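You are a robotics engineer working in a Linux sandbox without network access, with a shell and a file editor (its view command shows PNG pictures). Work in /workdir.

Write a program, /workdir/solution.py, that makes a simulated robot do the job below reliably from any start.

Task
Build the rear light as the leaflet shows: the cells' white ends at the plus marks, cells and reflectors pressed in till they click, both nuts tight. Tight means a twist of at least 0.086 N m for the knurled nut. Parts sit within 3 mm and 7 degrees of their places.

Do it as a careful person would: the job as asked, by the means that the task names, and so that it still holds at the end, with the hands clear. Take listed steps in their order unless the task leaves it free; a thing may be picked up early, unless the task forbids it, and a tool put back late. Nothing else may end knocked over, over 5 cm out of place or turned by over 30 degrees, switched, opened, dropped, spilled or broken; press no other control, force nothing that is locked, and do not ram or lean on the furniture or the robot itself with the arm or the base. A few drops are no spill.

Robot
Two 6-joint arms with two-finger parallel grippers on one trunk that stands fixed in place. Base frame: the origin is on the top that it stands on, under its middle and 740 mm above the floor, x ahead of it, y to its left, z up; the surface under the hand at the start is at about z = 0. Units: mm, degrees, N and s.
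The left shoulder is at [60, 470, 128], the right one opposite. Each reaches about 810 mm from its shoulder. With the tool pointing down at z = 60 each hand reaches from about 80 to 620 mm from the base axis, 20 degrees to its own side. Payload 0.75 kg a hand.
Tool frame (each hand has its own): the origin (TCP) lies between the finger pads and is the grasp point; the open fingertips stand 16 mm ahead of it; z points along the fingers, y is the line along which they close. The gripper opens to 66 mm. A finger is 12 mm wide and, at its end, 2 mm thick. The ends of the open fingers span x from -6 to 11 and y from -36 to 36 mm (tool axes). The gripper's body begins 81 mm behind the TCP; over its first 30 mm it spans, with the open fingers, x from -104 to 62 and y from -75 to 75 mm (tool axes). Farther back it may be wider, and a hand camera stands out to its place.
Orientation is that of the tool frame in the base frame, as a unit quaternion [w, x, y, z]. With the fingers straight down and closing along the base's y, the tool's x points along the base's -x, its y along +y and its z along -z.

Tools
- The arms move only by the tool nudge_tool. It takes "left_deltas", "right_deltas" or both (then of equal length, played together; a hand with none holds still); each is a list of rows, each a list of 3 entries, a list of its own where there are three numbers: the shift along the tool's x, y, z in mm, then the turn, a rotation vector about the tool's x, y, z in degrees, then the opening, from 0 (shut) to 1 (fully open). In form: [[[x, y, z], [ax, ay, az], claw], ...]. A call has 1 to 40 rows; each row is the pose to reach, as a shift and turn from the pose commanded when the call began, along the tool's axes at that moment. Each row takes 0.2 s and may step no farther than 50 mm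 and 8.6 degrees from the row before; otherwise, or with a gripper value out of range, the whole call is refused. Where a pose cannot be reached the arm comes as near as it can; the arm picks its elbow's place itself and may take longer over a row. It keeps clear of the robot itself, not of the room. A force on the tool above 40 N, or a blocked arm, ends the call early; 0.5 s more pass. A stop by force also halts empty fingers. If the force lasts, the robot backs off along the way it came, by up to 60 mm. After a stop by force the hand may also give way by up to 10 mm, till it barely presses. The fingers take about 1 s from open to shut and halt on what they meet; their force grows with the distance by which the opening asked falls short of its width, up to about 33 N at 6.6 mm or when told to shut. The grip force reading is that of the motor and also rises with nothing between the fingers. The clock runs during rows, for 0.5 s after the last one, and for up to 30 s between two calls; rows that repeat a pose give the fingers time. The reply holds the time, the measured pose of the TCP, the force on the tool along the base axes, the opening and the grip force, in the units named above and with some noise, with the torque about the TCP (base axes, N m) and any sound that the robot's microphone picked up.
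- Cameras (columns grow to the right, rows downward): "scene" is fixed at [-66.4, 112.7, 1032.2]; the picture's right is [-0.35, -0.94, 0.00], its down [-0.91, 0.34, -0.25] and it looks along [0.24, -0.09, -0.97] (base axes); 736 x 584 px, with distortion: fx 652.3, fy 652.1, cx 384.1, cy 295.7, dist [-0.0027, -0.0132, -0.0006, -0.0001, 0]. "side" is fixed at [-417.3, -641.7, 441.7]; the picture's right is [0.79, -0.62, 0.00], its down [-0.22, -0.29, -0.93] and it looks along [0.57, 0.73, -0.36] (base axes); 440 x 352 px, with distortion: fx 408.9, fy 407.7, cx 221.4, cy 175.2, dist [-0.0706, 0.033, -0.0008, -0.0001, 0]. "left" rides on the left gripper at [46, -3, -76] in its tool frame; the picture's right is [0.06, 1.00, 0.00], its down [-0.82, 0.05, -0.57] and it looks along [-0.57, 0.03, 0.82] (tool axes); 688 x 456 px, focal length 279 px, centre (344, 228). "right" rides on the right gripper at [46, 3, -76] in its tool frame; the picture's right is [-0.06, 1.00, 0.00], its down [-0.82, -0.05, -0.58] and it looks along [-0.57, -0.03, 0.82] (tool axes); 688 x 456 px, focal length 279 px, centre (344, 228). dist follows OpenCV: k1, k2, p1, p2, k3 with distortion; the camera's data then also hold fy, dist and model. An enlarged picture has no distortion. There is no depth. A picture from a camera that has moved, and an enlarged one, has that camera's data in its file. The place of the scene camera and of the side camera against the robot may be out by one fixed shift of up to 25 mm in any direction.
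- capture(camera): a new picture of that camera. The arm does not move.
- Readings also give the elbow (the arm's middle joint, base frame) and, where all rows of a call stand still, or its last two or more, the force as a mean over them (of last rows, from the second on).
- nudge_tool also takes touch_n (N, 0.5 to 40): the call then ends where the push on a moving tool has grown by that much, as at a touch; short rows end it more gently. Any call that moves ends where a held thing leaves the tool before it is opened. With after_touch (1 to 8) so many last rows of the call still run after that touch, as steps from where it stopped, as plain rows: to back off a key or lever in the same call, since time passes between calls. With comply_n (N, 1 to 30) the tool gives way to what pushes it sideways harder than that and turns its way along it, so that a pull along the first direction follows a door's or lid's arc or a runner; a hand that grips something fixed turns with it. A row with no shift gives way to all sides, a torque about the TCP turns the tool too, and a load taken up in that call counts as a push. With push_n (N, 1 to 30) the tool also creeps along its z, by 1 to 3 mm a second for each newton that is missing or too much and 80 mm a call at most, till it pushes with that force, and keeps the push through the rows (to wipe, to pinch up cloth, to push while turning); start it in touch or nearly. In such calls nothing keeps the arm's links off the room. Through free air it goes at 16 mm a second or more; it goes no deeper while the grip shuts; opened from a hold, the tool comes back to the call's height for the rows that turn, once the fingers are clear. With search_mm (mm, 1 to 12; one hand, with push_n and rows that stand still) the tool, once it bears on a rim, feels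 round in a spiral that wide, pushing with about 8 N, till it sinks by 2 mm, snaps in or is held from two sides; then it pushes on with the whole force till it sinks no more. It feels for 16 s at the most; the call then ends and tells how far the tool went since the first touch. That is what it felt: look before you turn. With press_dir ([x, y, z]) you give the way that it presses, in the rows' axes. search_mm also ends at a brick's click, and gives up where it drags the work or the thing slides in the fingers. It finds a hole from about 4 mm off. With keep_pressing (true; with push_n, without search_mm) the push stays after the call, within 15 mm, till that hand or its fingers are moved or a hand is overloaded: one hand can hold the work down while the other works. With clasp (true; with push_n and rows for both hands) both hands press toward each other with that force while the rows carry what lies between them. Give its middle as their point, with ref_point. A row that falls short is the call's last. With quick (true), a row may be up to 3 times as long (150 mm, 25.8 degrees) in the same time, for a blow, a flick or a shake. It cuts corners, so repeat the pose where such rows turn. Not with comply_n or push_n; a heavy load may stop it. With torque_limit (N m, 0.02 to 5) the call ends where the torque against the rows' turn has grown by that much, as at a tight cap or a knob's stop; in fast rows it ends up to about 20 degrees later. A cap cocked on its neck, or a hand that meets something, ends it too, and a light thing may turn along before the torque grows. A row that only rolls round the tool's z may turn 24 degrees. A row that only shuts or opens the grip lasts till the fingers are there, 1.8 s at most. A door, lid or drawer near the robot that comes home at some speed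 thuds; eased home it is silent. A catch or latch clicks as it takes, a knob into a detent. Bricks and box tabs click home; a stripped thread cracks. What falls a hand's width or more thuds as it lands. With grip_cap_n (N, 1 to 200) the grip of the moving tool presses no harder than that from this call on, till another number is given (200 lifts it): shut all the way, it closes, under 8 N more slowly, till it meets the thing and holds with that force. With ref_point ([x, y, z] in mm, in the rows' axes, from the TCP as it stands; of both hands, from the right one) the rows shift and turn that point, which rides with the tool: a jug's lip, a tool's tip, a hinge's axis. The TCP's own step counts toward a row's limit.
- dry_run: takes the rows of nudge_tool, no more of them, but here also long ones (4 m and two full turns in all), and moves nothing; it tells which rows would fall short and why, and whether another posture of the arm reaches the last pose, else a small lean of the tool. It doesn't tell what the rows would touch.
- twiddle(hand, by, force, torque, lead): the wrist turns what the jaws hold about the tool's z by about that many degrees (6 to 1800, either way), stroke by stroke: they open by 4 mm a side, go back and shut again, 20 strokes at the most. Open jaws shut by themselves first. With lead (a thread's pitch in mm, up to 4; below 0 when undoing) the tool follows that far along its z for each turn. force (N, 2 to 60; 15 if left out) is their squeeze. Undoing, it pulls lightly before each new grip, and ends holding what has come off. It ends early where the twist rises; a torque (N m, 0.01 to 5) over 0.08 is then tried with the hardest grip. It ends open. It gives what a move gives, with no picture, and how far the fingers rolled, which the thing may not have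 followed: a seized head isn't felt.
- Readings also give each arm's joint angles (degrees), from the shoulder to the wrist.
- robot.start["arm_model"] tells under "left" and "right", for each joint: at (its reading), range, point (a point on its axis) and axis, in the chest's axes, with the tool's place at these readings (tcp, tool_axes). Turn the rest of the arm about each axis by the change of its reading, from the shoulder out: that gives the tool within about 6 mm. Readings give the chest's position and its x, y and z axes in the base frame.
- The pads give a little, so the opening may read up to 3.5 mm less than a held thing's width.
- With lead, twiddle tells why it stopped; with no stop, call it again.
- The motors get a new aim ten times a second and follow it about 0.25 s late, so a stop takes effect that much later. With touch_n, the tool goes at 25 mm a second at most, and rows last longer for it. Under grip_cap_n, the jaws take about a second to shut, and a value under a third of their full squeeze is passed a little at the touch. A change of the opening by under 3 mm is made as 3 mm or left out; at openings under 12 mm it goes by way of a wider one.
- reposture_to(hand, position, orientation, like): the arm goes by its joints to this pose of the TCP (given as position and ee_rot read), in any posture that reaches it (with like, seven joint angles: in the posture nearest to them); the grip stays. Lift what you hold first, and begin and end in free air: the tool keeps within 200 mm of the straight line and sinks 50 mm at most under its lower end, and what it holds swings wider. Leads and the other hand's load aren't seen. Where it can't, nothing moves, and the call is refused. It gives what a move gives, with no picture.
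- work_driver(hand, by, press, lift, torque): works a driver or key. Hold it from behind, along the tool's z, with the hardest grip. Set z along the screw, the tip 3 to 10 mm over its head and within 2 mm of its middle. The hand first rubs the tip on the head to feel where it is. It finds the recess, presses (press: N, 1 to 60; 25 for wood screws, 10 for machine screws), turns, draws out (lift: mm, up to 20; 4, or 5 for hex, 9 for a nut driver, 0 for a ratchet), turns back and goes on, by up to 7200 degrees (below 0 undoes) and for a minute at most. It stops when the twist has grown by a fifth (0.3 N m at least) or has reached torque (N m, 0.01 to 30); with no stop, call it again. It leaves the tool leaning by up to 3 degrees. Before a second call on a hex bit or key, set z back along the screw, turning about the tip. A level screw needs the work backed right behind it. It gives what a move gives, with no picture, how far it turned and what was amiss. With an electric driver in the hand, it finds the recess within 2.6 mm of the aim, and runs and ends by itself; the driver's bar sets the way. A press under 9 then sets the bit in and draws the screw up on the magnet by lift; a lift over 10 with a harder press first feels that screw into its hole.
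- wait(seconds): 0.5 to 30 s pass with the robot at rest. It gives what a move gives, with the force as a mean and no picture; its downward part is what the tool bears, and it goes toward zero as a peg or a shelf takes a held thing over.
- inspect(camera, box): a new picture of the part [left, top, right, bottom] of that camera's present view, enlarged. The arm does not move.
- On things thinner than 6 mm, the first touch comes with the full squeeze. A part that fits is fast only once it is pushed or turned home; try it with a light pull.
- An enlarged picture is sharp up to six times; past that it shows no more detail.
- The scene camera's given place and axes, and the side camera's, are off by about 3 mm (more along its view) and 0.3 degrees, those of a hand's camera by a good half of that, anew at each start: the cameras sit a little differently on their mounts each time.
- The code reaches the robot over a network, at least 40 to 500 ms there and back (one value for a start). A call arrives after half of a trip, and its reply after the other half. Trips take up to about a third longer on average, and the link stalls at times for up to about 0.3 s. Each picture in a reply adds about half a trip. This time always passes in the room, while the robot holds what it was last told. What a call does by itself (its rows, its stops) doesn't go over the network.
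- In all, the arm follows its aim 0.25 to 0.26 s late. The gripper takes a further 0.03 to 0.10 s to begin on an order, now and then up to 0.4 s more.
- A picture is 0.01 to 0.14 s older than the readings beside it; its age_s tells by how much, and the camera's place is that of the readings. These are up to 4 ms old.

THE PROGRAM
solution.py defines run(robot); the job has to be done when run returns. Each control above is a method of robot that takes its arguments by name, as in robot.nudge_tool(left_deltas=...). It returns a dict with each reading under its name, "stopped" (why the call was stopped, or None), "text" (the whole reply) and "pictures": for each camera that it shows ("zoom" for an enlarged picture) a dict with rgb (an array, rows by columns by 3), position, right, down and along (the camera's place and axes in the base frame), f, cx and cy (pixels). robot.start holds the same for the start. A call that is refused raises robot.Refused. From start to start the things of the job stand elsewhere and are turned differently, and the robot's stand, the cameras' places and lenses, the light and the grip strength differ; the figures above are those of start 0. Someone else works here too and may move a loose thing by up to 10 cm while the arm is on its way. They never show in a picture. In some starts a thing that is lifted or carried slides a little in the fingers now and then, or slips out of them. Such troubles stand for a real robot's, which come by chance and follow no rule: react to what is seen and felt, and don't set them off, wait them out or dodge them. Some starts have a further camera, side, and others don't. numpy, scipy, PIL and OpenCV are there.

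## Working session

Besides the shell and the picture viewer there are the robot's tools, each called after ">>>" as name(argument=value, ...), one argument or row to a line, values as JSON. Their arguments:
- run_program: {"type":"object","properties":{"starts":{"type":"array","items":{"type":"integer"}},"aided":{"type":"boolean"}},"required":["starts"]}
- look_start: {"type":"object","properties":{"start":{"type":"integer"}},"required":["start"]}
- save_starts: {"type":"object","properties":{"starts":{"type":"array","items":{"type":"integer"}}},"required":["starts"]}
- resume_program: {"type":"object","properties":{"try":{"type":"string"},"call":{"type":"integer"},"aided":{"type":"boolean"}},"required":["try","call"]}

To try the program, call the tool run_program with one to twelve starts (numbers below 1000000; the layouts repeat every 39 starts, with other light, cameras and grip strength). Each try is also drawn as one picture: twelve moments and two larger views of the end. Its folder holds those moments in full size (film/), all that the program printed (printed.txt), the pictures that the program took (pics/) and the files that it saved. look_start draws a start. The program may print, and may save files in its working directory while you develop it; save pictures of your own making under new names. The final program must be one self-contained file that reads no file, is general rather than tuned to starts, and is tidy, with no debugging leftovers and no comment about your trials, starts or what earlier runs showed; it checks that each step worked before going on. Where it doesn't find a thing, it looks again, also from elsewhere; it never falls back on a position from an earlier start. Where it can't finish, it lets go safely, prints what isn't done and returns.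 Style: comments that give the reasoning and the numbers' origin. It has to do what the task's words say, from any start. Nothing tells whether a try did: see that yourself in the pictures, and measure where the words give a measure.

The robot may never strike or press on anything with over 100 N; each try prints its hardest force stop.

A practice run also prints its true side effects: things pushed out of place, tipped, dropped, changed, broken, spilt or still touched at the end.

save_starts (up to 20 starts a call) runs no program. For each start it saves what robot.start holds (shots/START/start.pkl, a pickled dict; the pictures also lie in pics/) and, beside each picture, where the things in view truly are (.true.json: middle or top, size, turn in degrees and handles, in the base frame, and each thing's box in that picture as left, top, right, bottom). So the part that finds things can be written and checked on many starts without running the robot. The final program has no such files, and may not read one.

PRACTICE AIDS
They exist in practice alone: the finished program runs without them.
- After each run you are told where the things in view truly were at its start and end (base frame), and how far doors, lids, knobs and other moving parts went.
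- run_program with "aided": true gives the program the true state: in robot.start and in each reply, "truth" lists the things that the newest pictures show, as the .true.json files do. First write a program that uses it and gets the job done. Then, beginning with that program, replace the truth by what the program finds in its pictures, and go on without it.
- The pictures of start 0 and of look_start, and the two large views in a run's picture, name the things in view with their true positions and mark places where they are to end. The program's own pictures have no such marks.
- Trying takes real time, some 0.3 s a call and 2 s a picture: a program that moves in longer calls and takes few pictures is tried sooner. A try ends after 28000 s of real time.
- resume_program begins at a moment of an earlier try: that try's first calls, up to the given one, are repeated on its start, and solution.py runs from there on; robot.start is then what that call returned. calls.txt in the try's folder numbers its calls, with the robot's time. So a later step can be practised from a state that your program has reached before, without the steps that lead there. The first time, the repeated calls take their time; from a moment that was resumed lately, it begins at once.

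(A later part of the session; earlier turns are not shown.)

```bash
cd /workdir && cat src/c_shapes.py src/e_scene.py
```

```text
# ----------------------------------------------------------------------------------------
# The things. All sizes were measured in enlarged camera pictures. The holder's frame stands on
# the table under the middle of the housing, x toward the plus marks and y along its length.
# A part's frame lies in the middle of its underside, a cell's in the middle of its axis.
# ----------------------------------------------------------------------------------------
PLATE_Z, FLOOR_Z, WALL_Z, PEG_Z, STUD_Z = 13.8, 30.0, 37.9, 41.8, 66.5
BOARD_TOP, COVER_TOP, FRAME_TOP, TRAY_Z = 8.6, 19.1, 21.1, 6.0
CELL_Y, STUD_Y, FRAME_Y = 38.0, 61.0, 33.0
PLATE = (55, 105)                            # half the width and the length of the holder's plate
TIP_Z = 16.2                                 # the fingertips, ahead of the TCP


def hexagon(x, y, size):
    t = np.arange(6) * 60 * DEG
    return np.c_[x + size * np.cos(t), y + size * np.sin(t)]


def holder_shape():
    shape = Shape()
    shape.border(rectangle(0, 0, *PLATE), PLATE_Z, OUTLINE, BLUE, 1.2, count=30)
    shape.border(rectangle(0, 0, 29, 72), WALL_Z, OUTLINE, DARK, 0.5, count=24)
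    shape.solid((0, 0), *PLATE, 0, 12.5)
    shape.solid((0, 0), 29, 72, PLATE_Z, 28)
    a, w = 3.3, 1.14
    plus = np.array([(a, -w), (a, w), (w, w), (w, a), (-w, a), (-w, w), (-a, w), (-a, -w), (-w, -w),
                     (-w, -a), (w, -a), (w, -w)])
    for s in (1, -1):
        for t in (1, -1):                    # bolts, cell clips and contact tabs
            shape.border(hexagon(44 * t, 94 * s, 5.75), 18, OUTLINE, LIGHT, 0.3, count=3)
            shape.solid((44 * t, 94 * s), 4.5, 4.5, PLATE_Z, 17.3)
            for u in (9.1, -9.1):
                shape.solid((19.5 * t, CELL_Y * s + u), 3, 1.5, 28, 39.3)
            shape.solid((26 * t, CELL_Y * s), 0.5, 5, 28, 42.3)
        shape.solid((28 * s, 0), 1, 72, 28, WALL_Z)
        shape.solid((0, 71 * s), 29, 1, 28, WALL_Z)
        # The label under each cell, with its minus and plus marks.
        shape.border(rectangle(0, CELL_Y * s, 17.08, 4.65), 32.5, MARK, LIGHT, count=12)
        shape.border(rectangle(-13.1, CELL_Y * s, 0.85, 2.73), 32.5, MARK, DARK, count=2)
        shape.border(plus + [13.3, CELL_Y * s], 32.5, MARK, RED, count=1)
        # The clamp at each end, the stud with its boss, and the peg for the board.
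        shape.border(rectangle(0, 80.15 * s, 11.6, 7.55), 33, OUTLINE, LIGHT, 0.4, count=8)
        shape.solid((0, 80.15 * s), 11.3, 7.2, PLATE_Z, 32.3)
        shape.solid((0, 80.15 * s), 4.5, 4.5, 33, 36)
        shape.flanks((0, STUD_Y * s, 44), (0, STUD_Y * s, 65), 2.5, ANY, count=12)
        shape.ring((0, STUD_Y * s, STUD_Z), 1.5, EZ, OUTLINE, ANY, count=10)
        shape.solid((0, STUD_Y * s), 2.5, 2.5, 28, STUD_Z)
        shape.solid((0, STUD_Y * s), 5, 5, 28, 36.8)
        shape.flanks((16, 11 * s, 32), (16, 11 * s, 39), 2, DARK, count=5)
        shape.solid((16, 11 * s), 2, 2, 28, PEG_Z)
    return shape


def tray_shape():
    shape = Shape()
    shape.border(rectangle(0, 0, 34, 50), TRAY_Z, OUTLINE, RED, count=20)
    shape.band(rectangle(0, 0, 34, 50), 0, RED, 20)
    shape.solid((0, 0), 34, 50, 0, TRAY_Z)
    for x in (20, -20):                      # the nubs that keep a cell from rolling
        for y in (-31.7, -16.3, 16.3, 31.7):
            shape.solid((x, y), 3, 1.5, TRAY_Z, 9.5)
    return shape


def leaflet_shape():
    """The lower part of the leaflet's card. Its frame lies in the middle of the foot, x away from the robot."""
    shape = Shape()
    slope = np.array([math.sin(35 * DEG), 0, math.cos(35 * DEG)])
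    face = np.cross(slope, EY)
    shape.line((0, -210, 2), (0, 210, 2), face, -slope, MARK, PALE, count=36)
    for s in (1, -1):
        shape.line((0, 210 * s, 2), slope * 90 + (0, 210 * s, 2), face, s * EY, MARK, PALE, count=12)
    for z in range(0, 270, 15):
        shape.solid((0.35 * z + 105, 0), 95 - 0.35 * z, 209, z, z + 15)
    return shape


def robot_shape():
    """The mast, which leans backward, and the arms' feet, about the base frame's origin."""
    shape = Shape()
    for size, top in ((52, 42), (44, 62), (34, 95)):
        shape.round_solid((0, 0), size, 0, top)
    for z in range(95, 400, 30):
        shape.solid((-0.35 * (z - 80), 0), 25, 20, z, z + 30)
    for s in (1, -1):
        shape.round_solid((60, 470 * s), 108, 0, 22)
        shape.round_solid((60, 470 * s), 66, 0, 160)
    shape.points = np.zeros((1, 15))
    return shape


def board_shape():
    shape = Shape()
    outline = rectangle(0, 0, 23, 17)
    shape.border(outline, BOARD_TOP, OUTLINE, GREEN, 0.35, count=20)
    shape.band(outline, 7.6, GREEN, 20)
    shape.border(outline, 0, OUTLINE, ANY, 0.4, -EZ, count=8)
    for s in (1, -1):
        shape.ring((16, 11 * s, BOARD_TOP), 2.9, EZ, OUTLINE, ANY, count=16, hole=True)
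        shape.ring((16, 11 * s, 7.6), 2.6, EZ, MARK, GREEN, count=12, hole=True)
    shape.ring((0, 0, BOARD_TOP), 4.45, -EZ, OUTLINE, PALE, count=20)
    shape.ring((0, 0, 12.6), 4.45, EZ, OUTLINE, PALE, count=20)
    shape.border(rectangle(-18.3, 9.2, 2.5, 4), 9.9, OUTLINE, DARK, count=4)
    shape.border(rectangle(-18.3, -10, 2.5, 3), 9.9, OUTLINE, DARK, count=4)
    shape.solid((0, 0), 23, 17, 0, 7.5)
    shape.solid((0, 0), 3.2, 3.2, 7.5, 14)
    return shape


def cup_shape(near=False):
    """The cup is a mirror: its sides look like the table, and its rim is pale but for a gripper near it."""
    shape = Shape()
    shape.ring((0, 0, 10.5), 12.1, EZ, MARK, ANY if near else PALE, count=64)
    if near:
        shape.ring((0, 0, 10.5), 11, EZ, MARK, ANY, count=56)
    shape.ring((0, 0, 0), 12.1, -EZ, OUTLINE, ANY, count=16)
    shape.round_solid((0, 0), 11.6, 0, 10.2)
    return shape


def cell_shape():
    """The white end lies toward x; its nub stands out to x = 25."""
    shape = Shape()
    shape.flanks(-23.5 * EX, 11 * EX, 7.13, TEAL, 24)
    shape.flanks(12.5 * EX, 22.5 * EX, 7.16, PALE, 8)
    shape.ring(-25.15 * EX, 7.13, -EX, OUTLINE, TEAL, 0.8, 30)
    shape.ring(23.9 * EX, 7.16, EX, OUTLINE, PALE, 0.85, 30)
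    t = (np.arange(30)[:, None] + 0.5) * 12 * DEG
    out = np.cos(t) * EY + np.sin(t) * EZ
    shape.add(11.9 * EX + 7.16 * out, np.cross(EX, out), out, EX, 0, MARK, TEAL)
    for a in (20, 45, 70):
        shape.solid((-0.9, 0), 23.7, 6.6 * math.cos(a * DEG), -6.6 * math.sin(a * DEG), 6.6 * math.sin(a * DEG))
    return shape


def cover_shape():
    shape = Shape()
    outline = rectangle(0, 0, 29.05, 72)
    shape.border(outline, 19.3, OUTLINE, RUBY, 0.4, count=30)
    shape.border(outline, 0, OUTLINE, RED, 0.3, -EZ, count=30)
    shape.uprights(29.05, 72, 1, 19, RED, 0.4, 8)
    shape.ring((0, 0, 19.3), 12.5, EZ, MARK, ANY, count=24)
    for s in (1, -1):
        shape.ring((0, STUD_Y * s, 19.3), 3.1, EZ, OUTLINE, ANY, count=20, hole=True)
        shape.border(rectangle(0, FRAME_Y * s, 24.4, 17.2), FRAME_TOP, OUTLINE, ANY, count=8)
        shape.border(rectangle(0, FRAME_Y * s, 22.8, 15.3)[::-1], FRAME_TOP, OUTLINE, ANY, count=8)
    shape.solid((0, 0), 29, 72, 0, COVER_TOP)
    return shape


def nut_shape(near=False):
    """On the table it is yellow with a dark hole; on the cover it mirrors the red, and the stud shines."""
    shape, tone = Shape(rough=0.45), ANY if near else YELLOW      # rough with its knurling
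    shape.ring((0, 0, 11), 8.8, EZ, OUTLINE, tone, count=48)
    shape.ring((0, 0, 0), 8.8, -EZ, OUTLINE, tone, count=40)
    shape.flanks(0.5 * EZ, 10.5 * EZ, 9.0, tone, 10)
    shape.ring((0, 0, 11), 2.85, EZ, MARK, ANY if near else LIGHT, count=30, hole=True)
    shape.round_solid((0, 0), 8.5, 0, 10.7)
    return shape


def reflector_shape(near=False):
    """Over the red cover its outline has no colour of its own, and the frame hides its foot."""
    shape, tone = Shape(), ANY if near else RUBY
    outline = rectangle(0, 0, 21.66, 14.17)
    shape.border(outline, 10, OUTLINE, tone, 0.8, count=20)
    shape.band(outline, 4, RED, 20)
    shape.uprights(21.66, 14.17, 4.5, 9.3, tone, 0.6, 4)
    if not near:
        shape.border(rectangle(0, 0, 22, 14.5), 0, OUTLINE, DARK, 0.5, -EZ, count=12)
    shape.solid((0, 0), 21.6, 14.1, 0, 10)
    return shape


def fingers_shape(opening):
    """The edges of both fingers that face the hand camera, in the tool's frame."""
    shape = Shape()
    for s in (1, -1):
        def at(x, y, z):
            return x, s * (opening / 2 + y), z
        shape.line(at(8.5, 0.05, TIP_Z), at(-1.2, 0.05, TIP_Z), -EZ, -s * EY, MARK, DARK, count=10)
        shape.line(at(-1.2, 0.05, TIP_Z), at(-15.7, 3.9, -25), -EZ, -EX, MARK, DARK, count=24)
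        shape.line(at(8.5, 1.65, TIP_Z), at(15.3, 18.4, -20), -EZ, EZ, MARK, DARK, count=24)
    return shape


def finger_outlines(opening):
    """What the fingers hide from the hand camera, with a margin of about 1 mm."""
    outline = np.array([(10, -0.8, 17.5), (10, 2.8, 17.5), (17, 19.5, -20), (24, 30, -42), (24, 90, -42),
                        (-60, 90, -42), (-75, 4, -45), (-17, 2.6, -25), (-2.2, -0.8, TIP_Z)])
    return [(outline + [0, opening / 2, 0]) * [1, s, 1] for s in (1, -1)]


@functools.cache
def finger_points(opening):
    """Points all over the outside of both fingers, up to 60 mm behind their tips."""
    points = []
    for up in (0, 3, 6, 10, 14, 19, 24, 30, 36, 44, 52, 60):
        thick = 1.8 + 0.463 * min(up, 45)
        for x in np.linspace(-1.2 - 0.35 * up, 8.5 + 0.19 * up, 4 + up // 8):
            points += [(x, s * (opening / 2 + y), TIP_Z - up) for s in (1, -1) for y in (0.3, thick)]
    return np.array(points)


def body_points():
    """The gripper's body and its camera, by the figures in the robot's description."""
    x, y = np.meshgrid(np.linspace(-104, 62, 8), np.linspace(-75, 75, 7))
    box = [np.c_[x.ravel(), y.ravel(), np.full(x.size, z)] for z in (-81, -115)]
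    camera = [(x, y, z) for x, z in ((30, -78), (66, -58), (82, -80)) for y in (-22, 0, 22)]
    return np.vstack(box + [camera])


# ----------------------------------------------------------------------------------------
# Finding the things on the table.
# ----------------------------------------------------------------------------------------
class Kind:
    """A sort of thing. It looks the same after a turn by period (0: after any turn)."""

    def __init__(self, name, shape, period, count=1, rest=0.0, near=None):
        self.name, self.shape, self.period, self.count, self.rest = name, shape, period, count, rest
        self.near = near or shape                                # its shape in enlarged pictures from a hand
        self.size = np.linalg.norm(shape.points[:, :2], axis=1).max()
        self.top = max(centre[2] + half[2] for centre, half in shape.boxes)
        self.pitch = float(np.clip(self.size / 16, 1, 4))        # mm a pixel, for sliding it over the table
        steps = max(1, round(period * DEG * self.size / (2.5 * self.pitch)))
        self.yaws = np.arange(steps) * period / steps


HOLDER = Kind("holder", holder_shape(), 360)
TRAY = Kind("tray", tray_shape(), 180)
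LEAFLET = Kind("leaflet", leaflet_shape(), 360)
BOARD = Kind("diode board", board_shape(), 360)
CUP = Kind("mirror cup", cup_shape(), 0, near=cup_shape(True))
CELL = Kind("cell", cell_shape(), 360, 2, rest=7.0)
COVER = Kind("cover", cover_shape(), 180)
NUT = Kind("knurled nut", nut_shape(), 0, 2, near=nut_shape(True))
REFLECTOR = Kind("reflector", reflector_shape(), 180, 2, near=reflector_shape(True))
ROBOT = Kind("robot", robot_shape(), 0)
LEAFLET.yaws = np.arange(-40, 41, 2)                             # it faces the robot
TABLE = np.array([[-70, -550], [630, 490]])                      # what the hands reach of the top


def stitched(whole, tiles):
    """One sharp view out of enlarged parts of a picture, each brought to the whole's brightness."""
    f = float(np.median([tile.f for tile in tiles]))
    corners = np.array([(np.array([[0, 0], tile.size]) - tile.centre) * f / tile.f for tile in tiles])
    centre = -corners[:, 0].min(0)
    size = tuple(np.ceil(corners[:, 1].max(0) + centre).astype(int))
    rgb, clear = np.zeros((*size[::-1], 3), np.uint8), np.zeros(size[::-1], np.uint8)
    for tile in tiles:
        grid = np.stack(np.meshgrid(*(np.arange(4, n, 8.0) for n in tile.size)), -1)
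        rays = np.dstack([(grid - tile.centre) / tile.f, np.ones(grid.shape[:2])]) * 100
        gain = whole.colours(whole.project(rays)).mean((0, 1)) / tile.colours(grid).mean((0, 1))
        warp = np.c_[np.eye(2) * f / tile.f, centre - tile.centre * f / tile.f]
        inside = cv2.warpAffine(np.pad(tile.clear[2:-2, 2:-2], 2), warp, size) > 0
        rgb[inside] = np.clip(cv2.warpAffine(tile.rgb, warp, size, flags=cv2.INTER_CUBIC)[inside] * gain, 0, 255)
        clear[inside] = 1
    right, down, along, position = whole.pose[:3].T
    view = View(dict(rgb=rgb, f=f, cx=centre[0], cy=centre[1], right=right, down=down, along=along, position=position))
    view.clear = clear
    return view


def scene_view(robot):
    """The table in the scene camera, enlarged piece by piece to about 0.6 mm a pixel."""
    whole = View(robot.capture(camera="scene")["pictures"]["scene"])
    x, y = np.meshgrid(*(np.arange(low, high + 1, 20) for low, high in TABLE.T))
    points = carry(inverse(whole.pose), np.c_[x.ravel(), y.ravel(), np.zeros(x.size)])
    pixels = whole.project(points)
    pixels = pixels[whole.shows(pixels, 0)]
    size = np.round(whole.size / np.clip(np.median(points[:, 2]) / whole.f / 0.6, 2, 5))
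    low, high = pixels.min(0), pixels.max(0)
    count = np.ceil((high - low - 8) / (size - 8)).astype(int)
    tiles = []
    for left in np.linspace(low[0], high[0] - size[0], count[0]):
        for top in np.linspace(low[1], high[1] - size[1], count[1]):
            corner = np.floor([left, top])
            if ((pixels > corner + 4) & (pixels < corner + size - 4)).all(1).sum() > 8:
                box = [int(v) for v in (*corner, *(corner + size))]
                tiles.append(View(robot.inspect(camera="scene", box=box)["pictures"]["zoom"]))
    return stitched(whole, tiles)


def resting_freedom(kind, T, shift, yaw, height, tilt):
    """The twists of a thing that lies at T (camera's frame). A cell may lean on the tray."""
    if kind is CELL:
        return freedom(T, (shift, shift, height + 2), (0, tilt + 6, yaw), T[:3, 3])
    return freedom(T, (shift, shift, height), (tilt, tilt, yaw if kind.period else 0), T[:3, 3])


class Thing:
    def __init__(self, kind, T, quality=1.0):
        self.kind, self.pose, self.quality = kind, T, quality

    def distance(self, points):
        return self.kind.shape.distance(carry(inverse(self.pose), points))

    def covers(self, point, eye):
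        """Whether the point lies in this thing, or behind it as seen from eye."""
        point, eye = carry(inverse(self.pose), [point, eye])
        shape = self.kind.shape
        return shape.distance(point[None])[0] < 1 or shape.hides(point[None], eye, 0)[0]


def occluders(things, camera):
    return [(thing.kind.shape, inverse(camera) @ thing.pose) for thing in things]


def find(kind, view, camera, known=(), area=TABLE, level=0.0, height=1.0, tries=5):
    """Things of this kind that lie in an area, at a level give or take height, and apart from the known
    ones. The best come first."""
    half = max(0.09 * camera[2, 3], 40)      # the slant of the view changes little over such a square
    counts = np.ceil((area[1] - area[0]) / (2 * half)).astype(int)
    likely, tilt = [], 5 if level else 0.4   # off the table a thing may lie askew
    shape = kind.near if kind is REFLECTOR and level > WALL_Z else kind.shape        # there it is red on red
    for cell in np.ndindex(*counts):
        middle = area[0] + (np.array(cell) + 0.5) * (area[1] - area[0]) / counts
        likely += likely_poses(shape, level + kind.rest, kind.yaws, kind.pitch, view, camera, middle, half)
    found = []
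    for score, T in sorted(likely, key=lambda pair: -pair[0]):
        middle = np.r_[T[:2, 3], level + 10]
        if any(norm(T[:2, 3] - other.pose[:2, 3]) < 0.5 * kind.size for other in found) or any(
                thing.covers(middle, camera[:3, 3]) for thing in known if thing.kind is not TRAY):
            continue
        fits = []
        for yaw in (0, 180) if kind in (HOLDER, BOARD) else (0,):        # these two look much alike both ways
            seen = inverse(camera) @ T @ pose(yaw=yaw)
            fits.append(search(shape, seen, view, resting_freedom(kind, seen, 1.5 * kind.pitch, 4, height, tilt)))
        fit = max(fits, key=lambda fit: fit.count)
        shown = shape.seen_from(inverse(fit.pose)[:3, 3])[4]
        share = min(fit.share, 1.3 * fit.count / max(shown.sum(), len(shown) / 3))
        found.append(Thing(kind, camera @ fit.pose, (share + score) / 2 * (fit.strain < 7)))
        if len(found) == tries:
            break
    apart = []
    for thing in sorted(found, key=lambda thing: -thing.quality):
        if all(other.distance(thing.pose[None, :3, 3])[0] > 4 for other in apart):
            apart.append(thing)
    return apart
```

```bash
cd /workdir && cat src/d_arm.py src/f_plan.py
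```

```text
# ----------------------------------------------------------------------------------------
# The arms. The joints run from the shoulder to the wrist's roll; side is 1 (left) or -1.
# ----------------------------------------------------------------------------------------
UPPER_ARM, FOREARM, HAND = np.array([60.0, 0, 300]), 300.0, 199.6       # from start["arm_model"]
JOINT_LOW = np.array([-170, -100, 28, -170, 8, -168])       # a little inside the joints' ranges,
JOINT_HIGH = np.array([170, 68, 170, 170, 122, 168])        # and clear of a straight elbow or wrist
STIFFNESS = np.array([0.75, 4.6, 4.0, 0.18, 0.65, 0.18])    # N m a degree: torque reading against deflection
FULL_OPENING = 66.0
DOWN = np.diag([-1.0, 1, -1])


class Trouble(Exception):
    """A step did not go as it should."""


def shoulder(side):
    return np.array([60.0, 470 * side, 128])


def chain(q, side):
    """The tool's pose, and its twist per degree of each joint."""
    R, at = np.eye(3), shoulder(side)
    axes, points = [], []
    links = (0 * EZ, UPPER_ARM, FOREARM * EZ, 0 * EZ, 0 * EZ, HAND * EZ)
    for angle, axis, link in zip(q, (-side * EZ, EY, EY, -side * EZ, EY, -side * EZ), links):
        axes.append(R @ axis)
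        points.append(at)
        R = R @ turn(axis * angle)
        at = at + R @ link
    return pose(at, R), np.c_[np.cross(axes, at - np.array(points)) * DEG, axes].T


def joints_for(T, side):
    """The joints for a tool pose, elbow up. Out of reach, the elbow comes out straight."""
    wrist = T[:3, 3] - HAND * T[:3, 2] - shoulder(side)
    upper, kink = norm(UPPER_ARM), heading(UPPER_ARM[::-2])
    bend = math.acos(np.clip((wrist @ wrist - upper ** 2 - FOREARM ** 2) / (2 * upper * FOREARM), -1, 1))
    lean = heading((wrist[2], norm(wrist[:2])))
    lean -= heading((upper + FOREARM * math.cos(bend), FOREARM * math.sin(bend)))
    W = (turn(EZ * heading(wrist)) @ turn(EY * (lean + bend / DEG))).T @ T[:3, :3]
    return np.array([-side * heading(wrist), lean - kink, kink + bend / DEG, -side * heading(W[:2, 2]),
                     angle_between(W[:, 2], EZ), -side * heading((-W[2, 0], W[2, 1]))])


def camera_mount(side):
    """The hand camera in the tool's frame, as the robot's data have it."""
    axes = [[.0599 * side, .9982, 0], [-.8168, .049 * side, -.5748], [-.5737, .0344 * side, .8183]]
    return pose((46.5, -2.75 * side, -76.1), Rotation.from_matrix(np.transpose(axes)).as_matrix())


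class Calibration:
    """Where the fingers truly are for given joint readings, learnt from sightings of the holder.

    The unknowns are each joint's zero, the shift and tilt of the arm's foot, and the shift and
    tilt of the fingers on the wrist.
    """
    SPREAD = np.array([1.5, 1, 1, 3, 2.5, 2.5, 12, 12, 3, 0.25, 0.25, 0.4, 0.3, 0.7, 0.15, 0.15])
    FLOOR = np.diag([0.2, 0.2, 0.2, 0.05, 0.05, 0.05]) ** 2        # what this model leaves unexplained

    def __init__(self, side):
        self.side = side
        self.values = np.zeros(len(self.SPREAD))
        self.covariance = np.diag(self.SPREAD ** 2)
        self.sightings = []

    def predict(self, q):
        """The tool's true pose, and its twist per unit of each unknown."""
        v = self.values
        middle = pose((250, 0, 0))           # the foot tilts about the middle of the work
        foot = displaced(middle, np.r_[v[6:11], 0]) @ inverse(middle)
        T, J = chain(q + v[:6], self.side)
        T = foot @ T @ pose(v[11:14], turn(np.r_[v[14:], 0]))
        moves = [freedom(frame, (1, 1, 1), (1, 1, 0), T[:3, 3]) for frame in (middle, T)]
        return T, np.c_[J, moves[0], moves[1]]

    def joints(self, T, rounds=3):
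        q = joints_for(T, self.side) - self.values[:6]
        for _ in range(rounds):
            model = chain(q + self.values[:6], self.side)[0]
            q = joints_for(model @ inverse(self.predict(q)[0]) @ T, self.side) - self.values[:6]
        return np.r_[q[:5], wrap(q[5])]

    def learn(self, q, T, covariance):
        self.sightings.append((q, T, np.linalg.inv(covariance + self.FLOOR)))
        for _ in range(2):
            H, b = np.diag(self.SPREAD ** -2.0), -self.values / self.SPREAD ** 2
            for joints, seen, weight in self.sightings:
                expected, J = self.predict(joints)
                miss = gap(seen, expected)
                weight = weight / max(1.0, miss @ weight @ miss / 40) if seen is not T else weight
                H, b = H + J.T @ weight @ J, b + J.T @ weight @ miss
            self.covariance = np.linalg.inv(H)
            self.values = self.values + self.covariance @ b


class Arm:
    """Moves one arm's fingers to true poses, in spite of its soft, sticking joints."""

    def __init__(self, robot, name):
        self.robot, self.name = robot, name
        self.side = 1 if name == "left" else -1
        self.calibration = Calibration(self.side)
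        self.mount, self.lens, self.offsets = camera_mount(self.side), None, []
        self.load = self.held = None         # what the fingers hold, and its pose in the tool's frame
        self.clicked = False
        self.read(robot.start)
        self.command, self.in_step = self.q.copy(), False
        self.claw = min(self.opening / FULL_OPENING, 1.0)
        self.learnt_lag = np.zeros((2, 6))

    def read(self, reply):
        # The angles come rounded to 0.1 degrees, about 1 mm at the tool; its position is finer.
        q = np.delete(reply[self.name + "_joint angles"], 2)
        T, J = chain(q, self.side)
        miss = np.array(reply[self.name + "_position"]) - T[:3, 3]
        self.q = q + np.linalg.solve(J[:3].T @ J[:3] + 3 * np.eye(6), J[:3].T @ miss)
        self.opening = float(reply[self.name + "_opening"])
        self.force = np.array(reply.get(self.name + "_mean force", reply[self.name + "_ft_force"]))
        for sound in re.findall(r"\b(snap|click|pop)\b", reply["text"]):
            self.clicked = sound != "pop"    # a pop is a push fit that comes apart again
        self.reply = reply

    @property
    def tool(self):
        return self.calibration.predict(self.q)[0]

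    @property
    def camera(self):
        return self.tool @ self.mount

    def effort(self, T):
        """0 for a comfortable pose, more near a straight elbow or the wrist's stop, infinite out of reach."""
        q = self.calibration.joints(T, rounds=1)
        if (q < JOINT_LOW).any() or (q > JOINT_HIGH).any():
            return math.inf
        return max(0, 52 - q[2]) * 0.25 + max(0, abs(q[5]) - 135) * 0.05

    def is_over(self, T):
        """Whether the tool stands roughly over T, and is turned roughly like it."""
        off = gap(T, self.tool)
        return norm(off[:2]) < 60 and norm(off[3:]) < 50

    def within_reach(self, T):
        """T, drawn toward the shoulder as far as the elbow needs."""
        toward = np.r_[unit(shoulder(self.side)[:2] - T[:2, 3]), 0, 0, 0, 0]
        for _ in range(30):
            if self.calibration.joints(T, rounds=1)[2] > JOINT_LOW[2]:
                break
            T = displaced(T, toward * 6)
        return T

    def lag(self, q):
        """How far the joints stop from their command when they come rising (row 0) or falling."""
        reach = norm((chain(q, self.side)[0] @ [0, 0, -HAND, 1])[:2] - shoulder(self.side)[:2])
        return np.array([[-0.15, 0.3, 0.05, -0.2, -0.2, -0.25], [0.15, reach / 260, 0.95, 0.2, 0.2, 0.25]])

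    def way_through(self, joints, step, turn_step):
        """Poses on straight lines from the first of these joint angles through the others.
        The tool turns as the joints do."""
        poses = []
        for last, q in zip(joints, joints[1:]):
            a, b = chain(last, self.side)[0], chain(q, self.side)[0]
            turning = np.abs([[-1, 0, 0, 0, 0, 1], [0, 0, 0, 1, 0, 0], [0, 1, 1, 0, 1, 0]] @ (q - last)).sum()
            count = max(1, math.ceil(norm(b[:3, 3] - a[:3, 3]) / step), math.ceil(turning / turn_step))
            for t in np.arange(1, count + 1) / count:
                R = chain(last + t * (q - last), self.side)[0][:3, :3]
                poses.append(pose(a[:3, 3] + t * (b[:3, 3] - a[:3, 3]), R))
        return poses

    def rows(self, start, poses):
        rows, last = [], 0 * EZ
        for T in poses:
            move = inverse(start) @ T
            vector = turn_vector(move[:3, :3])       # past half a turn it has to count on, not flip
            last = min(vector, vector - 360 * unit(vector), key=lambda v: norm(v - last))
            rows.append([move[:3, 3].tolist(), last.tolist(), self.claw])
        return {self.name + "_deltas": rows}

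    def allows(self, *poses):
        """Whether the robot, which keeps clear of itself, would come down to the last of these poses."""
        way = self.way_through([self.command, *map(self.calibration.joints, poses)], 150, 30)[-40:]
        reply = self.robot.dry_run(**self.rows(chain(self.command, self.side)[0], way))
        short = reply.get(self.name + " hand would fall short", "").split("(")[0]
        return str(len(way)) not in re.findall(r"\d+", short)

    def send(self, commands, opening=None, step=25.0, turn_step=7.5, hold=0, **options):
        """Plays the way through these joint commands. The hand gives way to side loads of 30 N, well under
        the robot's stop, and in this mode it also follows the rows most closely."""
        self.claw = self.claw if opening is None else float(np.clip(opening / FULL_OPENING, 0, 1))
        start = chain(self.command, self.side)[0]
        poses = self.way_through([self.command, *commands], step, turn_step)
        poses += poses[-1:] * hold
        self.command = commands[-1]
        while poses:
            part, poses = poses[:40], poses[40:]
            self.read(self.robot.nudge_tool(**self.rows(start, part), comply_n=30, **options))
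            if self.reply["stopped"]:
                self.lose_step()
                raise Trouble(self.reply["stopped"])
            start = part[-1]
        if "short" in self.reply["text"]:
            self.lose_step()
        self.in_step &= norm(self.force) < 25        # beyond that it may have given way

    def set_fingers(self, opening, **options):
        self.send([self.command], opening, **options)

    def grips(self, width):
        """Whether the shut fingers have something of this width between them. The pads give by up to 3.5 mm."""
        return -4 < self.opening - width < 2

    @property
    def roll(self):
        """The wrist's angle, clockwise from the middle of its range."""
        return -self.side * self.q[5]

    def roll_to(self, angle, pace=23.0, **options):
        """Turns the wrist alone, by pace degrees a row."""
        self.send([np.r_[self.command[:5], -self.side * angle]], turn_step=pace, **options)

    def lose_step(self):
        """The robot has set its command itself; take it to lie amid the joints' play."""
        self.command, self.in_step = self.q - self.lag(self.q).mean(0), False

    def get_in_step(self):
        """Rows count from the last command, so that has to be known. For free air only."""
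        T = chain(self.command, self.side)[0]
        self.read(self.robot.reposture_to(
            hand=self.name, position=T[:3, 3].tolist(), like=np.insert(self.command, 2, 0).tolist(),
            orientation=np.roll(Rotation.from_matrix(T[:3, :3]).as_quat(), 1).tolist()))
        self.in_step = True

    def go(self, *poses, **options):
        """Through these true poses, each joint's command set ahead by what that joint will lag.

        A joint that turns back has its play taken up first. The shoulder's 2 degrees of it would
        let the hand dip by 20 mm.
        """
        commands, last, command = [], self.q, self.command
        for T in self.way_through([self.q, *map(self.calibration.joints, poses)], 70, 20):
            q = last + wrap(joints_for(T, self.side) - last)
            falling, moving = (q < last).astype(int), np.abs(q - last) > 0.035
            lag = (self.lag(q) + self.learnt_lag)[falling, range(6)]
            ready = np.where(moving, last - lag, command)
            commands += [ready] * int(np.abs(ready - command).max() > 0.7)
            command, last = np.where(moving, q - lag, command), np.where(moving, q, last)
            commands.append(command)
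        self.send(commands, **options)
        self.learnt_lag[falling, range(6)] += np.clip(self.q - q, -0.5, 0.5) * moving
        self.learnt_lag = np.clip(self.learnt_lag, -0.7, 0.7)

    def sunk(self, command, depth):
        """The command moved straight down, with everything else about it left as it is."""
        T = chain(command, self.side)[0]
        J = chain(self.q + self.calibration.values[:6], self.side)[1]
        way = chain(self.q, self.side)[1] @ np.linalg.solve(J, [0, 0, -depth, 0, 0, 0])
        return command + wrap(joints_for(displaced(T, np.r_[way[:3], 0, 0, 0]), self.side) - command)

    def braced(self):
        """The command with the shoulder's play taken up. A slack shoulder yields to the first touch,
        and the elbow then shoves the hand sideways."""
        command = self.command.copy()
        command[1] = max(command[1], self.q[1] - self.lag(self.q)[0, 1] - 0.3)
        return command

    def wound(self, force):
        """How far the joints' commands must lead for the fingertips to exert this force.

        A command that merely lies deeper would also shove sideways and tip the hand.
        """
        T, J = chain(self.q + self.calibration.values[:6], self.side)
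        return J.T @ np.r_[np.divide(force, DEG), np.cross(TIP_Z * T[:3, 2], force)] / 1000 / STIFFNESS

    def lower(self, T, most):
        """Sinks to T. Where it is held up, it pushes ever harder, till something clicks or the push
        has grown to most. Gives the height that is left."""
        command, start = self.braced(), self.tool[2, 3]
        push, moving, self.clicked = 0, True, False
        for _ in range(30):
            height = self.tool[2, 3]
            if height - T[2, 3] < 0.6 or self.clicked or norm(self.force) > 34:      # the robot stops at 40 N
                break
            # Up to 7 N, it may be nothing but a sticking joint that holds the hand up.
            if not moving and push >= most + 9 * (self.force[2] < 7):
                break
            depth = np.clip(height - T[2, 3], 1, 6) * moving
            push += 3 * (not moving)
            self.send([self.sunk(command, start - height + depth) + self.wound(-push * EZ)], step=4, hold=1)
            moving = height - self.tool[2, 3] > max(0.5 * depth, 0.8)
        return self.tool[2, 3] - T[2, 3]

    def relax(self, depth=0.0):
        """Takes all strain off the joints, so that the hand neither jumps when the fingers let go
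        nor sags, by more than depth, when it is shaken."""
        self.send([self.sunk(self.q - self.lag(self.q).mean(0), depth)], step=5)

    def lift(self, height):
        self.go(raised(self.tool, height), step=6)

    def miss(self, T, points):
        """How far some points of the tool are from where T has them: sideways, upward, and the angle."""
        now = self.tool
        off = np.atleast_2d(carry(now, points) - carry(T, points))
        return np.linalg.norm(off[:, :2], axis=1).max(), off[:, 2].mean(), norm(gap(now, T)[3:])

    def come_down(self, T, points, tolerance, tries=6):
        """Lowers the tool through free air to T, till the points are within tolerance of their plumb lines.

        The joints stick when they turn back, so each correction goes with a step down. The last step
        corrects nothing: it shows that the tool will go on straight.
        """
        if not self.in_step:
            self.get_in_step()
        for attempt in range(tries):
            allowed = tolerance * (1 + 0.2 * attempt)
            self.go(raised(T, 16), raised(T, 12), step=8)
            for height in (9, 6, 3):
                aside, _, angle = self.miss(T, points)
                if aside < 0.7 * allowed and angle < 0.8:
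                    break
                self.go(raised(T, height))
            self.send([self.sunk(self.braced(), self.miss(T, points)[1])], step=5)
            aside, above, angle = self.miss(T, points)
            if aside < allowed and angle < 1.3 and abs(above) < 2.2:
                return True
        return False

    def look(self, points=None):
        """A picture from the hand's camera, enlarged to show these points (camera's frame) if any."""
        if points is None:
            picture = self.robot.capture(camera=self.name)["pictures"][self.name]
        else:
            pixels, size = self.lens.project(points), self.lens.size
            share = np.clip(((np.ptp(pixels, axis=0) + 50) / size).max(), 0.36, 1)
            corner = np.clip((pixels.min(0) + pixels.max(0) - share * size) / 2, 0, size * (1 - share))
            box = [int(v) for v in (*corner, *(corner + share * size))]
            picture = self.robot.inspect(camera=self.name, box=box)["pictures"]["zoom"]
        view = View(picture, [carry(inverse(self.mount), o) for o in finger_outlines(self.opening)])
        # The camera's place tells how the arm has crept since the last reading, but the two differ
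        # by a fixed amount of up to 1 mm as well.
        self.offsets.append(gap(view.pose, chain(self.q, self.side)[0] @ camera_mount(self.side)))
        T = displaced(view.pose, -np.median(self.offsets, axis=0)) @ inverse(camera_mount(self.side))
        self.q = self.q + wrap(joints_for(T, self.side) - self.q)
        return view

    def find_mount(self):
        """The camera sits a little off its place; the edges of the open fingers tell how."""
        self.lens = View(self.robot.capture(camera=self.name)["pictures"][self.name])
        seen = inverse(camera_mount(self.side))
        free = freedom(np.eye(4), (1.5, 1.5, 2), (0.15, 0.15, 0.15), seen[:3, 3])
        fit = search(fingers_shape(self.opening), seen, self.lens, free)
        if fit.share > 0.6:
            self.mount = inverse(fit.pose)
        return fit.share > 0.6

    def sight(self, view, shape, T, play=None, others=()):
        """Fits a shape that is expected at T and learns from it where the arm is. play holds the twists
        (camera's frame) by which the thing itself may be off. Gives the fit."""
        tool, J = self.calibration.predict(self.q)
        camera = tool @ self.mount
        seen = inverse(camera) @ T
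        effect = -freedom(inverse(camera) @ pose(tool[:3, 3]), (1, 1, 1), (1, 1, 1), seen[:3, 3])
        doubt = np.linalg.cholesky(J @ self.calibration.covariance @ J.T + 4 * Calibration.FLOOR)
        play = np.zeros((6, 1)) if play is None else play
        fit = search(shape, seen, view, np.c_[effect @ doubt, play], others)
        if fit.share > 0.45 and fit.count > 30:
            back = np.linalg.inv(effect)
            self.calibration.learn(self.q.copy(), displaced(tool, back @ gap(fit.pose, seen)),
                                   back @ (fit.covariance + play @ play.T) @ back.T)
        return fit


def raised(T, height):
    return displaced(T, [0, 0, height, 0, 0, 0])


# ----------------------------------------------------------------------------------------
# Planning: how to take a part so that it can be put in, clear of everything else.
# Costs are rough weights; 1 stands for about 4 degrees of lean, or 3 mm off a part's middle.
# ----------------------------------------------------------------------------------------
class Grip:
    """How a sort of part is handled.

    across, width: the axis that the fingers close along (None: any) and the part's width there.
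    tips, squeeze: the fingertips' height in the part's frame, and their force.
    slides, lifts: other places for the fingers, to the side and upward.
    entry: the height over its seat at which the part meets pegs, studs or rims.
    stop: the most that it stays over its seat once it has passed them and is set down lightly.
    crosswise: its width the other way, if it can be taken so too, to bring it out of a corner.
    """

    def __init__(self, across, width, tips, squeeze, slides, lifts, entry, stop, crosswise=None):
        self.across, self.width, self.tips, self.squeeze = across, width, tips, squeeze
        self.slides, self.lifts, self.entry, self.stop, self.crosswise = slides, lifts, entry, stop, crosswise

    def width_in(self, held):
        """The width between the fingers of a part that is at held in the tool's frame."""
        return self.crosswise if self.crosswise and abs(held[1, :3] @ self.across) < 0.7 else self.width


# The tips stay 1.5 mm off the table and 2 mm over the frames on the cover.
GRIPS = {
    BOARD: Grip(EY, 34, 1.5, 20, (0, 6, -6, 12, -12), (0, 2.5), PEG_Z - FLOOR_Z, 3, crosswise=46),
    CUP: Grip(None, 24, 1.8, 12, (0,), (0, 3, 5.5), 5.5, 2.5),
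    CELL: Grip(EY, 14, -4, 33, (0, 4, -4, 8, -8), (0, 2), 10.5, 6.5),
    COVER: Grip(EX, 58, 3, 33, (0, 8, -8, 16, -16), (0, 5, 10.5), STUD_Z - WALL_Z - COVER_TOP + 3, 3),
    NUT: Grip(None, 18, 3, 15, (0,), (0, 3), STUD_Z - WALL_Z - COVER_TOP, 7),
    REFLECTOR: Grip(EX, 44, 4.2, 33, (0, 4, -4), (0, 1.5), FRAME_TOP - COVER_TOP, 3.5, crosswise=29),
}
LEANS = (0, 8, -8, 16, -16, 24, -24, 32, -32)            # of the hand, about the line that the fingers close along
BODY = body_points()
PADS = np.array([2, 0, TIP_Z - 4])           # where the fingers bear on a part


def clearance(T, openings, things):
    """The least room round the fingers at these openings; the gripper's body needs 8 mm more."""
    fingers, body = carry(T, np.vstack([finger_points(o) for o in openings])), carry(T, BODY)
    room = min(10.0, body[:, 2].min() - 8)   # over the table
    for thing in things:
        away = thing.distance(T[None, :3, 3])[0]
        if away < 130:
            room = min(room, thing.distance(fingers).min())
        if away < 200:
            room = min(room, thing.distance(body).min() - 8)
    return room


def tightness(room):
    return math.inf if room < 0.4 else 3.0 * max(0, 3 - room) ** 2


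def grasps(part):
    """(cost, tool pose) for the ways to close the fingers on the part, the plainest first."""
    grip, found = GRIPS[part.kind], []
    yaws = np.arange(0, 360, 15) if grip.across is None else heading(grip.across) + np.array([-90, 90])
    turns = [(yaw, 0) for yaw in yaws] + [(yaw + 90, 20) for yaw in yaws if grip.crosswise]      # a last resort
    for (yaw, cost), lean, slide, lift in itertools.product(turns, LEANS, grip.slides, grip.lifts):
        cost += 0.15 * abs(lean) + 0.3 * abs(slide) + 0.6 * lift
        R = turn(EZ * yaw) @ DOWN @ turn(EY * lean)
        corners = np.array([[-1.2, 0, TIP_Z], [8.5, 0, TIP_Z]]) @ R.T
        place = np.r_[(turn(EZ * yaw) @ EX * slide - R @ PADS)[:2], grip.tips + lift - corners[:, 2].min()]
        for roll in (0, 12, -12) if part.kind is CELL else (0,):
            T = part.pose @ pose(R=turn(EX * roll)) @ pose(place, R)
            found.append((cost + 0.1 * angle_between(T[:3, 2], -EZ), T))
    return sorted(found, key=lambda pair: pair[0])


def alike(kind):
    """Turns that leave the part looking the same."""
    if kind is CELL:
        return [pose(R=turn(EX * roll)) for roll in range(-20, 21, 4)]
    return [pose(yaw=yaw) for yaw in np.arange(0, 360, kind.period or 15)]


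def best_placing(arm, kind, held, seat, things):
    """(cost, tool pose) to bring a part, at held in the tool's frame, to its seat."""
    best, width = (math.inf, None), GRIPS[kind].width_in(held)
    options = []
    for twin in alike(kind):
        T = seat @ twin @ inverse(held)
        turning = abs(wrap(heading(T[:3, 1]) - heading(arm.tool[:3, 1])))
        options.append((arm.effort(T) + 0.15 * angle_between(T[:3, 2], -EZ) + 0.002 * turning, T))
    for cost, T in sorted(options, key=lambda pair: pair[0]):
        if cost < best[0] and arm.effort(raised(T, max(25, STUD_Z + 12 - seat[2, 3]))) < math.inf:
            cost += tightness(clearance(raised(T, 1), [width + 4], things))
            best = min(best, (cost, T), key=lambda pair: pair[0])
    return best


class Plan:
    def __init__(self, cost=math.inf, arm=None, grasp=None, opening=FULL_OPENING):
        self.cost, self.arm, self.grasp, self.opening = cost, arm, grasp, opening


def near_robot(T):
    return ROBOT.shape.distance(T[None, :3, 3])[0] < 140


def best_grasp(arms, part, things, seat=None, allowed=lambda arm, T, opening: True):
    """The cheapest way to take the part, and to put it on its seat too if one is given.
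    A hand that stands over the part already is preferred, turned as it is."""
    best, placings = Plan(), {}
    for base, T in grasps(part):
        if base >= best.cost:
            break
        held = inverse(T) @ part.pose
        width = GRIPS[part.kind].width_in(held)
        # 5 mm of air on each side of the part where there is room for it, else 2.5.
        openings = [width + 5] if near_robot(T) else [width + 5, min(width + 10, FULL_OPENING)]
        for arm in arms:
            cost = base + arm.effort(T) + 4 * (not arm.is_over(T))
            if cost >= best.cost or arm.effort(raised(T, 35)) == math.inf:
                continue
            if carry(T, finger_points(width + 10))[:, 2].min() < 0.8:
                continue
            extra, opening = min((tightness(clearance(T, [width, o], things)) + 0.4 * (width + 10 - o), o)
                                 for o in openings)
            cost += extra
            if seat is not None and cost < best.cost:
                key = arm.name, tuple(np.round(held[:3, 2:] if part.kind.period == 0 else held[:3], 2).ravel())
                if key not in placings:
                    placings[key] = best_placing(arm, part.kind, held, seat, things)[0]
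                cost += placings[key]
            if cost < best.cost and allowed(arm, T, opening):
                best = Plan(cost, arm, T, opening)
    return best
```

```bash
cd /workdir && cat src/g_job.py
```

```text
# ----------------------------------------------------------------------------------------
# The workplace. The world's frame is the scene camera's, set down so that the holder stands at z = 0.
# ----------------------------------------------------------------------------------------
PARTS = (COVER, BOARD, REFLECTOR, CELL, NUT, CUP)        # the large ones first: they hide look-alikes
FOUND = 0.6                                              # the least quality of a true match


def hand_pose(x, y, z, yaw=0.0):
    return pose((x, y, z), turn(EZ * yaw) @ DOWN)


def at_height(T, z):
    return raised(T, z - T[2, 3])


def settled(kind, T):
    """A measured pose without the tilt and height that a thing on the table cannot have."""
    if kind is CELL:
        across = unit(np.cross(EZ, T[:3, 0]))
        T = pose(T[:3, 3], np.c_[T[:3, 0], across, np.cross(T[:3, 0], across)])
    if T[2, 3] > kind.rest + (1.5 if kind is CELL else 4):
        return T
    return pose((*T[:2, 3], kind.rest), yaw=heading(T[:3, 0]))


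class Workplace:
    """Knows what stands where, and moves the hands among it."""

    def __init__(self, robot):
        self.robot = robot
        self.arms = [Arm(robot, "left"), Arm(robot, "right")]
        self.busy = None                     # the arm that is over the table
        self.holder = self.scene_camera = None
        self.fixed, self.fitted, self.loose = [Thing(ROBOT, pose())], [], []
        self.surveyed, self.missed = False, []

    @property
    def things(self):
        return self.fixed + self.fitted + self.loose

    def apart_from(self, part):
        return [thing for thing in self.things if thing is not part]

    def on_holder(self, part):
        return (np.abs(carry(inverse(self.holder.pose), part.pose[:3, 3])[:2]) < PLATE).all()

    # ---- Moving about -------------------------------------------------------------------

    def in_lane(self, T):
        """T, moved along x to where the hand can turn clear of mast, arm's foot and leaflet."""
        T = T.copy()
        T[0, 3] = max(T[0, 3], 170 + 0.6 * np.clip(abs(T[1, 3]) - 300, 0, 150))
        for thing in self.fixed:
            while thing.kind is LEAFLET and thing.distance(T[None, :3, 3] + 81 * EZ)[0] < 135:
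                T[0, 3] -= 5
        return T

    def allowed(self, arm, T, opening):
        """Near itself the robot has the last word; it judges by how far the fingers are open at the time.
        It is asked with 6 mm to spare toward mast or foot, and with 3 once the hand has seen the part from near."""
        if not near_robot(T):
            return True
        if abs(arm.claw * FULL_OPENING - opening) > 1:
            self.rise(arm)
            arm.set_fingers(opening)
        toward = unit(min((-T[:2, 3], shoulder(arm.side)[:2] - T[:2, 3]), key=norm))
        nearer = displaced(T, np.r_[toward * (3 if arm.is_over(T) else 6), 0, 0, 0, 0])
        return arm.allows(self.in_lane(at_height(T, 200)), raised(T, 60), nearer)

    def travel(self, arm, T, opening=None):
        """Up as far as the things under the way need, across, and down to T."""
        if not arm.in_step:
            arm.get_in_step()
        way = [arm.tool, T]
        if norm(gap(*way)[:2]) > 40 or norm(gap(*way)[3:]) > 20:
            way[1:1] = [self.in_lane(P) for P in way]
        line = np.vstack([np.linspace(a[:3, 3], b[:3, 3], 40) for a, b in zip(way, way[1:])]) * [1, 1, 0]
        width, under = 60, TIP_Z
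        if arm.load:
            points = carry(arm.held, arm.load.kind.shape.points[:, :3])
            width = max(width, arm.load.kind.size + 20)
            under = max(under, *(-(points @ P[2, :3]).min() for P in way))
        top = max([thing.kind.top + thing.pose[2, 3] for thing in self.things
                   if thing.kind not in (ROBOT, LEAFLET) and thing.distance(line).min() < width], default=0)
        cruise = max(top, 22) + under + 20   # 22 mm is the tallest part, wherever it may have got to
        if way[0][2, 3] < cruise - 5:
            arm.go(arm.within_reach(at_height(way[0], cruise)), step=15)
        level = [arm.within_reach(at_height(P, max(cruise, min(way[0][2, 3], T[2, 3])))) for P in way[1:]]
        arm.go(*level, opening=opening)
        if abs(level[-1][2, 3] - T[2, 3]) > 1:
            arm.go(T, step=15)

    def rise(self, arm):
        """Up to where nothing is in the fingers' way."""
        if not arm.in_step:
            arm.get_in_step()
        arm.go(arm.within_reach(at_height(arm.tool, max(arm.tool[2, 3], 130))))

    def park(self, arm):
        """To the arm's own side, out of the other's way and of the scene camera's view."""
        self.rise(arm)
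        arm.go(arm.within_reach(self.in_lane(arm.tool)), hand_pose(300, 420 * arm.side, 250),
               hand_pose(306, 642 * arm.side, 250), opening=FULL_OPENING)

    def use(self, arm):
        """Only one arm at a time is over the table."""
        if self.busy not in (None, arm):
            self.park(self.busy)
        self.busy = arm
        if arm and len(arm.calibration.sightings) < 3:
            self.calibrate(arm)

    def upright_over(self, point):
        """The better arm to stand straight over a point, and its tool's pose there with the wrist unturned."""
        poses = {arm: hand_pose(*point, heading(point - shoulder(arm.side))) for arm in self.arms}
        arm = min(self.arms, key=lambda arm: arm.effort(poses[arm]) + arm.effort(raised(poses[arm], 30))
                  + 4 * (arm is not self.busy))
        self.use(arm)
        return arm, poses[arm]

    # ---- Looking ------------------------------------------------------------------------

    def survey(self):
        """Finds the holder, the leaflet, the tray and the loose parts in the scene camera."""
        self.use(None)
        view = scene_view(self.robot)
        if self.holder is None:
            found = find(HOLDER, view, view.pose, area=np.array([[60, -200], [440, 200]]), height=15, tries=2)
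            if not found or found[0].quality < FOUND:
                raise Trouble("the holder is not to be seen")
            T = found[0].pose
            self.holder = Thing(HOLDER, pose((*T[:2, 3], 0), yaw=heading(T[:3, 0])))
            self.scene_camera = raised(view.pose, -T[2, 3])
        # What lies askew on the holder is known from a hand's camera; this one would not make it out.
        self.fixed[1:], self.loose = [self.holder], list(filter(self.on_holder, self.loose))
        for kind in (LEAFLET, *PARTS, TRAY):
            wanted = kind.count - sum(thing.kind is kind for thing in self.things)
            if wanted:
                self.note(find(kind, view, self.scene_camera, self.things), wanted)
        # Heights show poorly from so far above, but what lies over the tray lies on it.
        for tray, part in itertools.product(self.fixed, self.loose):
            if tray.kind is TRAY and tray.distance(at_height(part.pose, 3)[None, :3, 3])[0] < 0:
                part.pose = at_height(part.pose, max(part.pose[2, 3], tray.pose[2, 3] + TRAY_Z + part.kind.rest))
        self.surveyed = True

    def note(self, found, wanted=1):
        """Takes the best matches for things, and tells whether there were any."""
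        # What a hand has twice failed to see from near is only a look-alike.
        found = [thing for thing in found if thing.quality > FOUND and
                 sum(norm(gap(thing.pose, T)[:2]) < 8 for T in self.missed) < 2]
        for thing in found[:wanted]:
            thing.pose = settled(thing.kind, thing.pose)
            (self.loose if thing.kind in PARTS else self.fixed).append(thing)
        return bool(found)

    def doubt(self, part):
        """A part was not where it was taken to be: it has to be looked for again."""
        self.missed.append(part.pose)
        self.loose.remove(part)
        self.surveyed = False

    def sweep_table(self, kind):
        """Looks for a part with the hands' cameras, first round the mast, which hides it from the scene camera."""
        for (x, yaw), y in itertools.product(((190, 180), (240, 0), (400, 0)), (40, 220, 400, -40, -220, -400)):
            arm = self.arms[y < 0]
            self.use(arm)
            self.travel(arm, arm.within_reach(self.in_lane(hand_pose(x, y, 170, yaw))), FULL_OPENING)
            view, camera = arm.look(), arm.camera
            middle = camera[:2, 3] + 140 * unit(camera[:2, 2])       # of what shows over and between the fingers
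            if self.note(find(kind, view, camera, self.things, np.array([middle - 155, middle + 155]))):
                return True
        return False

    def sweep_holder(self, kind):
        """Looks for a part that has fallen onto the plate, into the housing or onto the cover."""
        middle = self.holder.pose[:2, 3]
        area, levels = np.array([middle - 115, middle + 115]), (PLATE_Z, FLOOR_Z + 3, WALL_Z + 3, WALL_Z + COVER_TOP)
        for yaw in (-90, 90):
            arm, T = self.upright_over(np.r_[middle, 150])
            self.travel(arm, arm.within_reach(T @ pose(yaw=yaw)), FULL_OPENING)
            self.sight_holder(arm)
            view = arm.look()
            found = [thing for level in levels for thing in find(kind, view, arm.camera, self.fitted, area, level, 3)]
            if self.note(sorted(filter(self.on_holder, found), key=lambda thing: -thing.quality)):
                return True
        return False

    def sweep(self, kind):
        if not self.sweep_table(kind) and not self.sweep_holder(kind):
            self.missed, self.surveyed = [], False       # then it is one of the supposed look-alikes after all
            raise Trouble(f"no {kind.name} is to be seen")

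    def in_the_way(self, arm, part):
        """What may hide a part from the hand's camera."""
        load = [(arm.load.kind.shape, inverse(arm.mount) @ arm.held)] if arm.load else []
        return occluders(self.apart_from(part), arm.camera) + load

    def sight_holder(self, arm):
        return arm.sight(arm.look(), HOLDER.shape, self.holder.pose, others=self.in_the_way(arm, self.holder))

    def calibrate(self, arm):
        """Looks at the holder with the wrist turned four ways: that tells the joints' errors apart."""
        x, y = self.holder.pose[:2, 3]
        for z, yaw, side in ((170, 0, 20), (115, 70, 0), (110, -90, 30), (120, -180, 0), (105, 0, -25)):
            self.travel(arm, arm.within_reach(hand_pose(x, y + side * arm.side, z, yaw * arm.side)), FULL_OPENING)
            if not arm.calibration.sightings:
                arm.find_mount()
            self.sight_holder(arm)
        if len(arm.calibration.sightings) < 3:
            raise Trouble(f"the {arm.name} hand's camera does not make out the holder")

    def measure(self, arm, part):
        """A wide look at a loose part under the hand, to aim a close one."""
        kind = part.kind
        for close in (False, True):
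            seen = inverse(arm.camera) @ part.pose
            view = arm.look(carry(seen, kind.shape.points[:, :3]) if close else None)
            play = resting_freedom(kind, seen, 3, 3, *((2, 3) if self.on_holder(part) else (0.7, 0.5)))
            fit = arm.sight(view, kind.near if close else kind.shape, part.pose, play, self.in_the_way(arm, part))
            if fit.share > 0.65 and fit.count > 25:
                part.pose = settled(kind, arm.camera @ fit.pose)
            elif close:
                self.doubt(part)
                raise Trouble(f"the {kind.name} is not where it was seen")

    def check_hand(self, arm):
        """Measures where the part sits in the fingers; it may have slid or swung between them."""
        kind = arm.load.kind
        seen = inverse(arm.mount) @ arm.held
        view = arm.look(carry(seen, kind.shape.points[:, :3]))
        pads = inverse(arm.mount) @ pose(PADS)
        for doubt in (1, 3):
            fit = search(kind.near, seen, view, doubt * freedom(pads, (1.5, 0.4, 1.5), (1, 4, 1), seen[:3, 3]))
            if fit.share > 0.5 and fit.count > 20:
                arm.held = arm.mount @ fit.pose
                return
        raise Trouble(f"the {kind.name} is not to be made out between the fingers")

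    def check_place(self, arm, part):
        """Measures a part on the holder, from over it. False if it is not there."""
        kind = part.kind
        seen = inverse(arm.camera) @ part.pose
        view = arm.look(carry(seen, kind.shape.points[:, :3]))
        free = freedom(seen, (1, 1, 1.2), (1.5 * (kind is not CELL), 1.5, 2 * (kind.period > 0)), seen[:3, 3])
        for doubt in (1, 4):
            fit = search(kind.near, seen, view, doubt * free, self.in_the_way(arm, part))
            if fit.share > 0.5 and fit.count > 25:
                part.pose = arm.camera @ fit.pose
                return True
        return False
```

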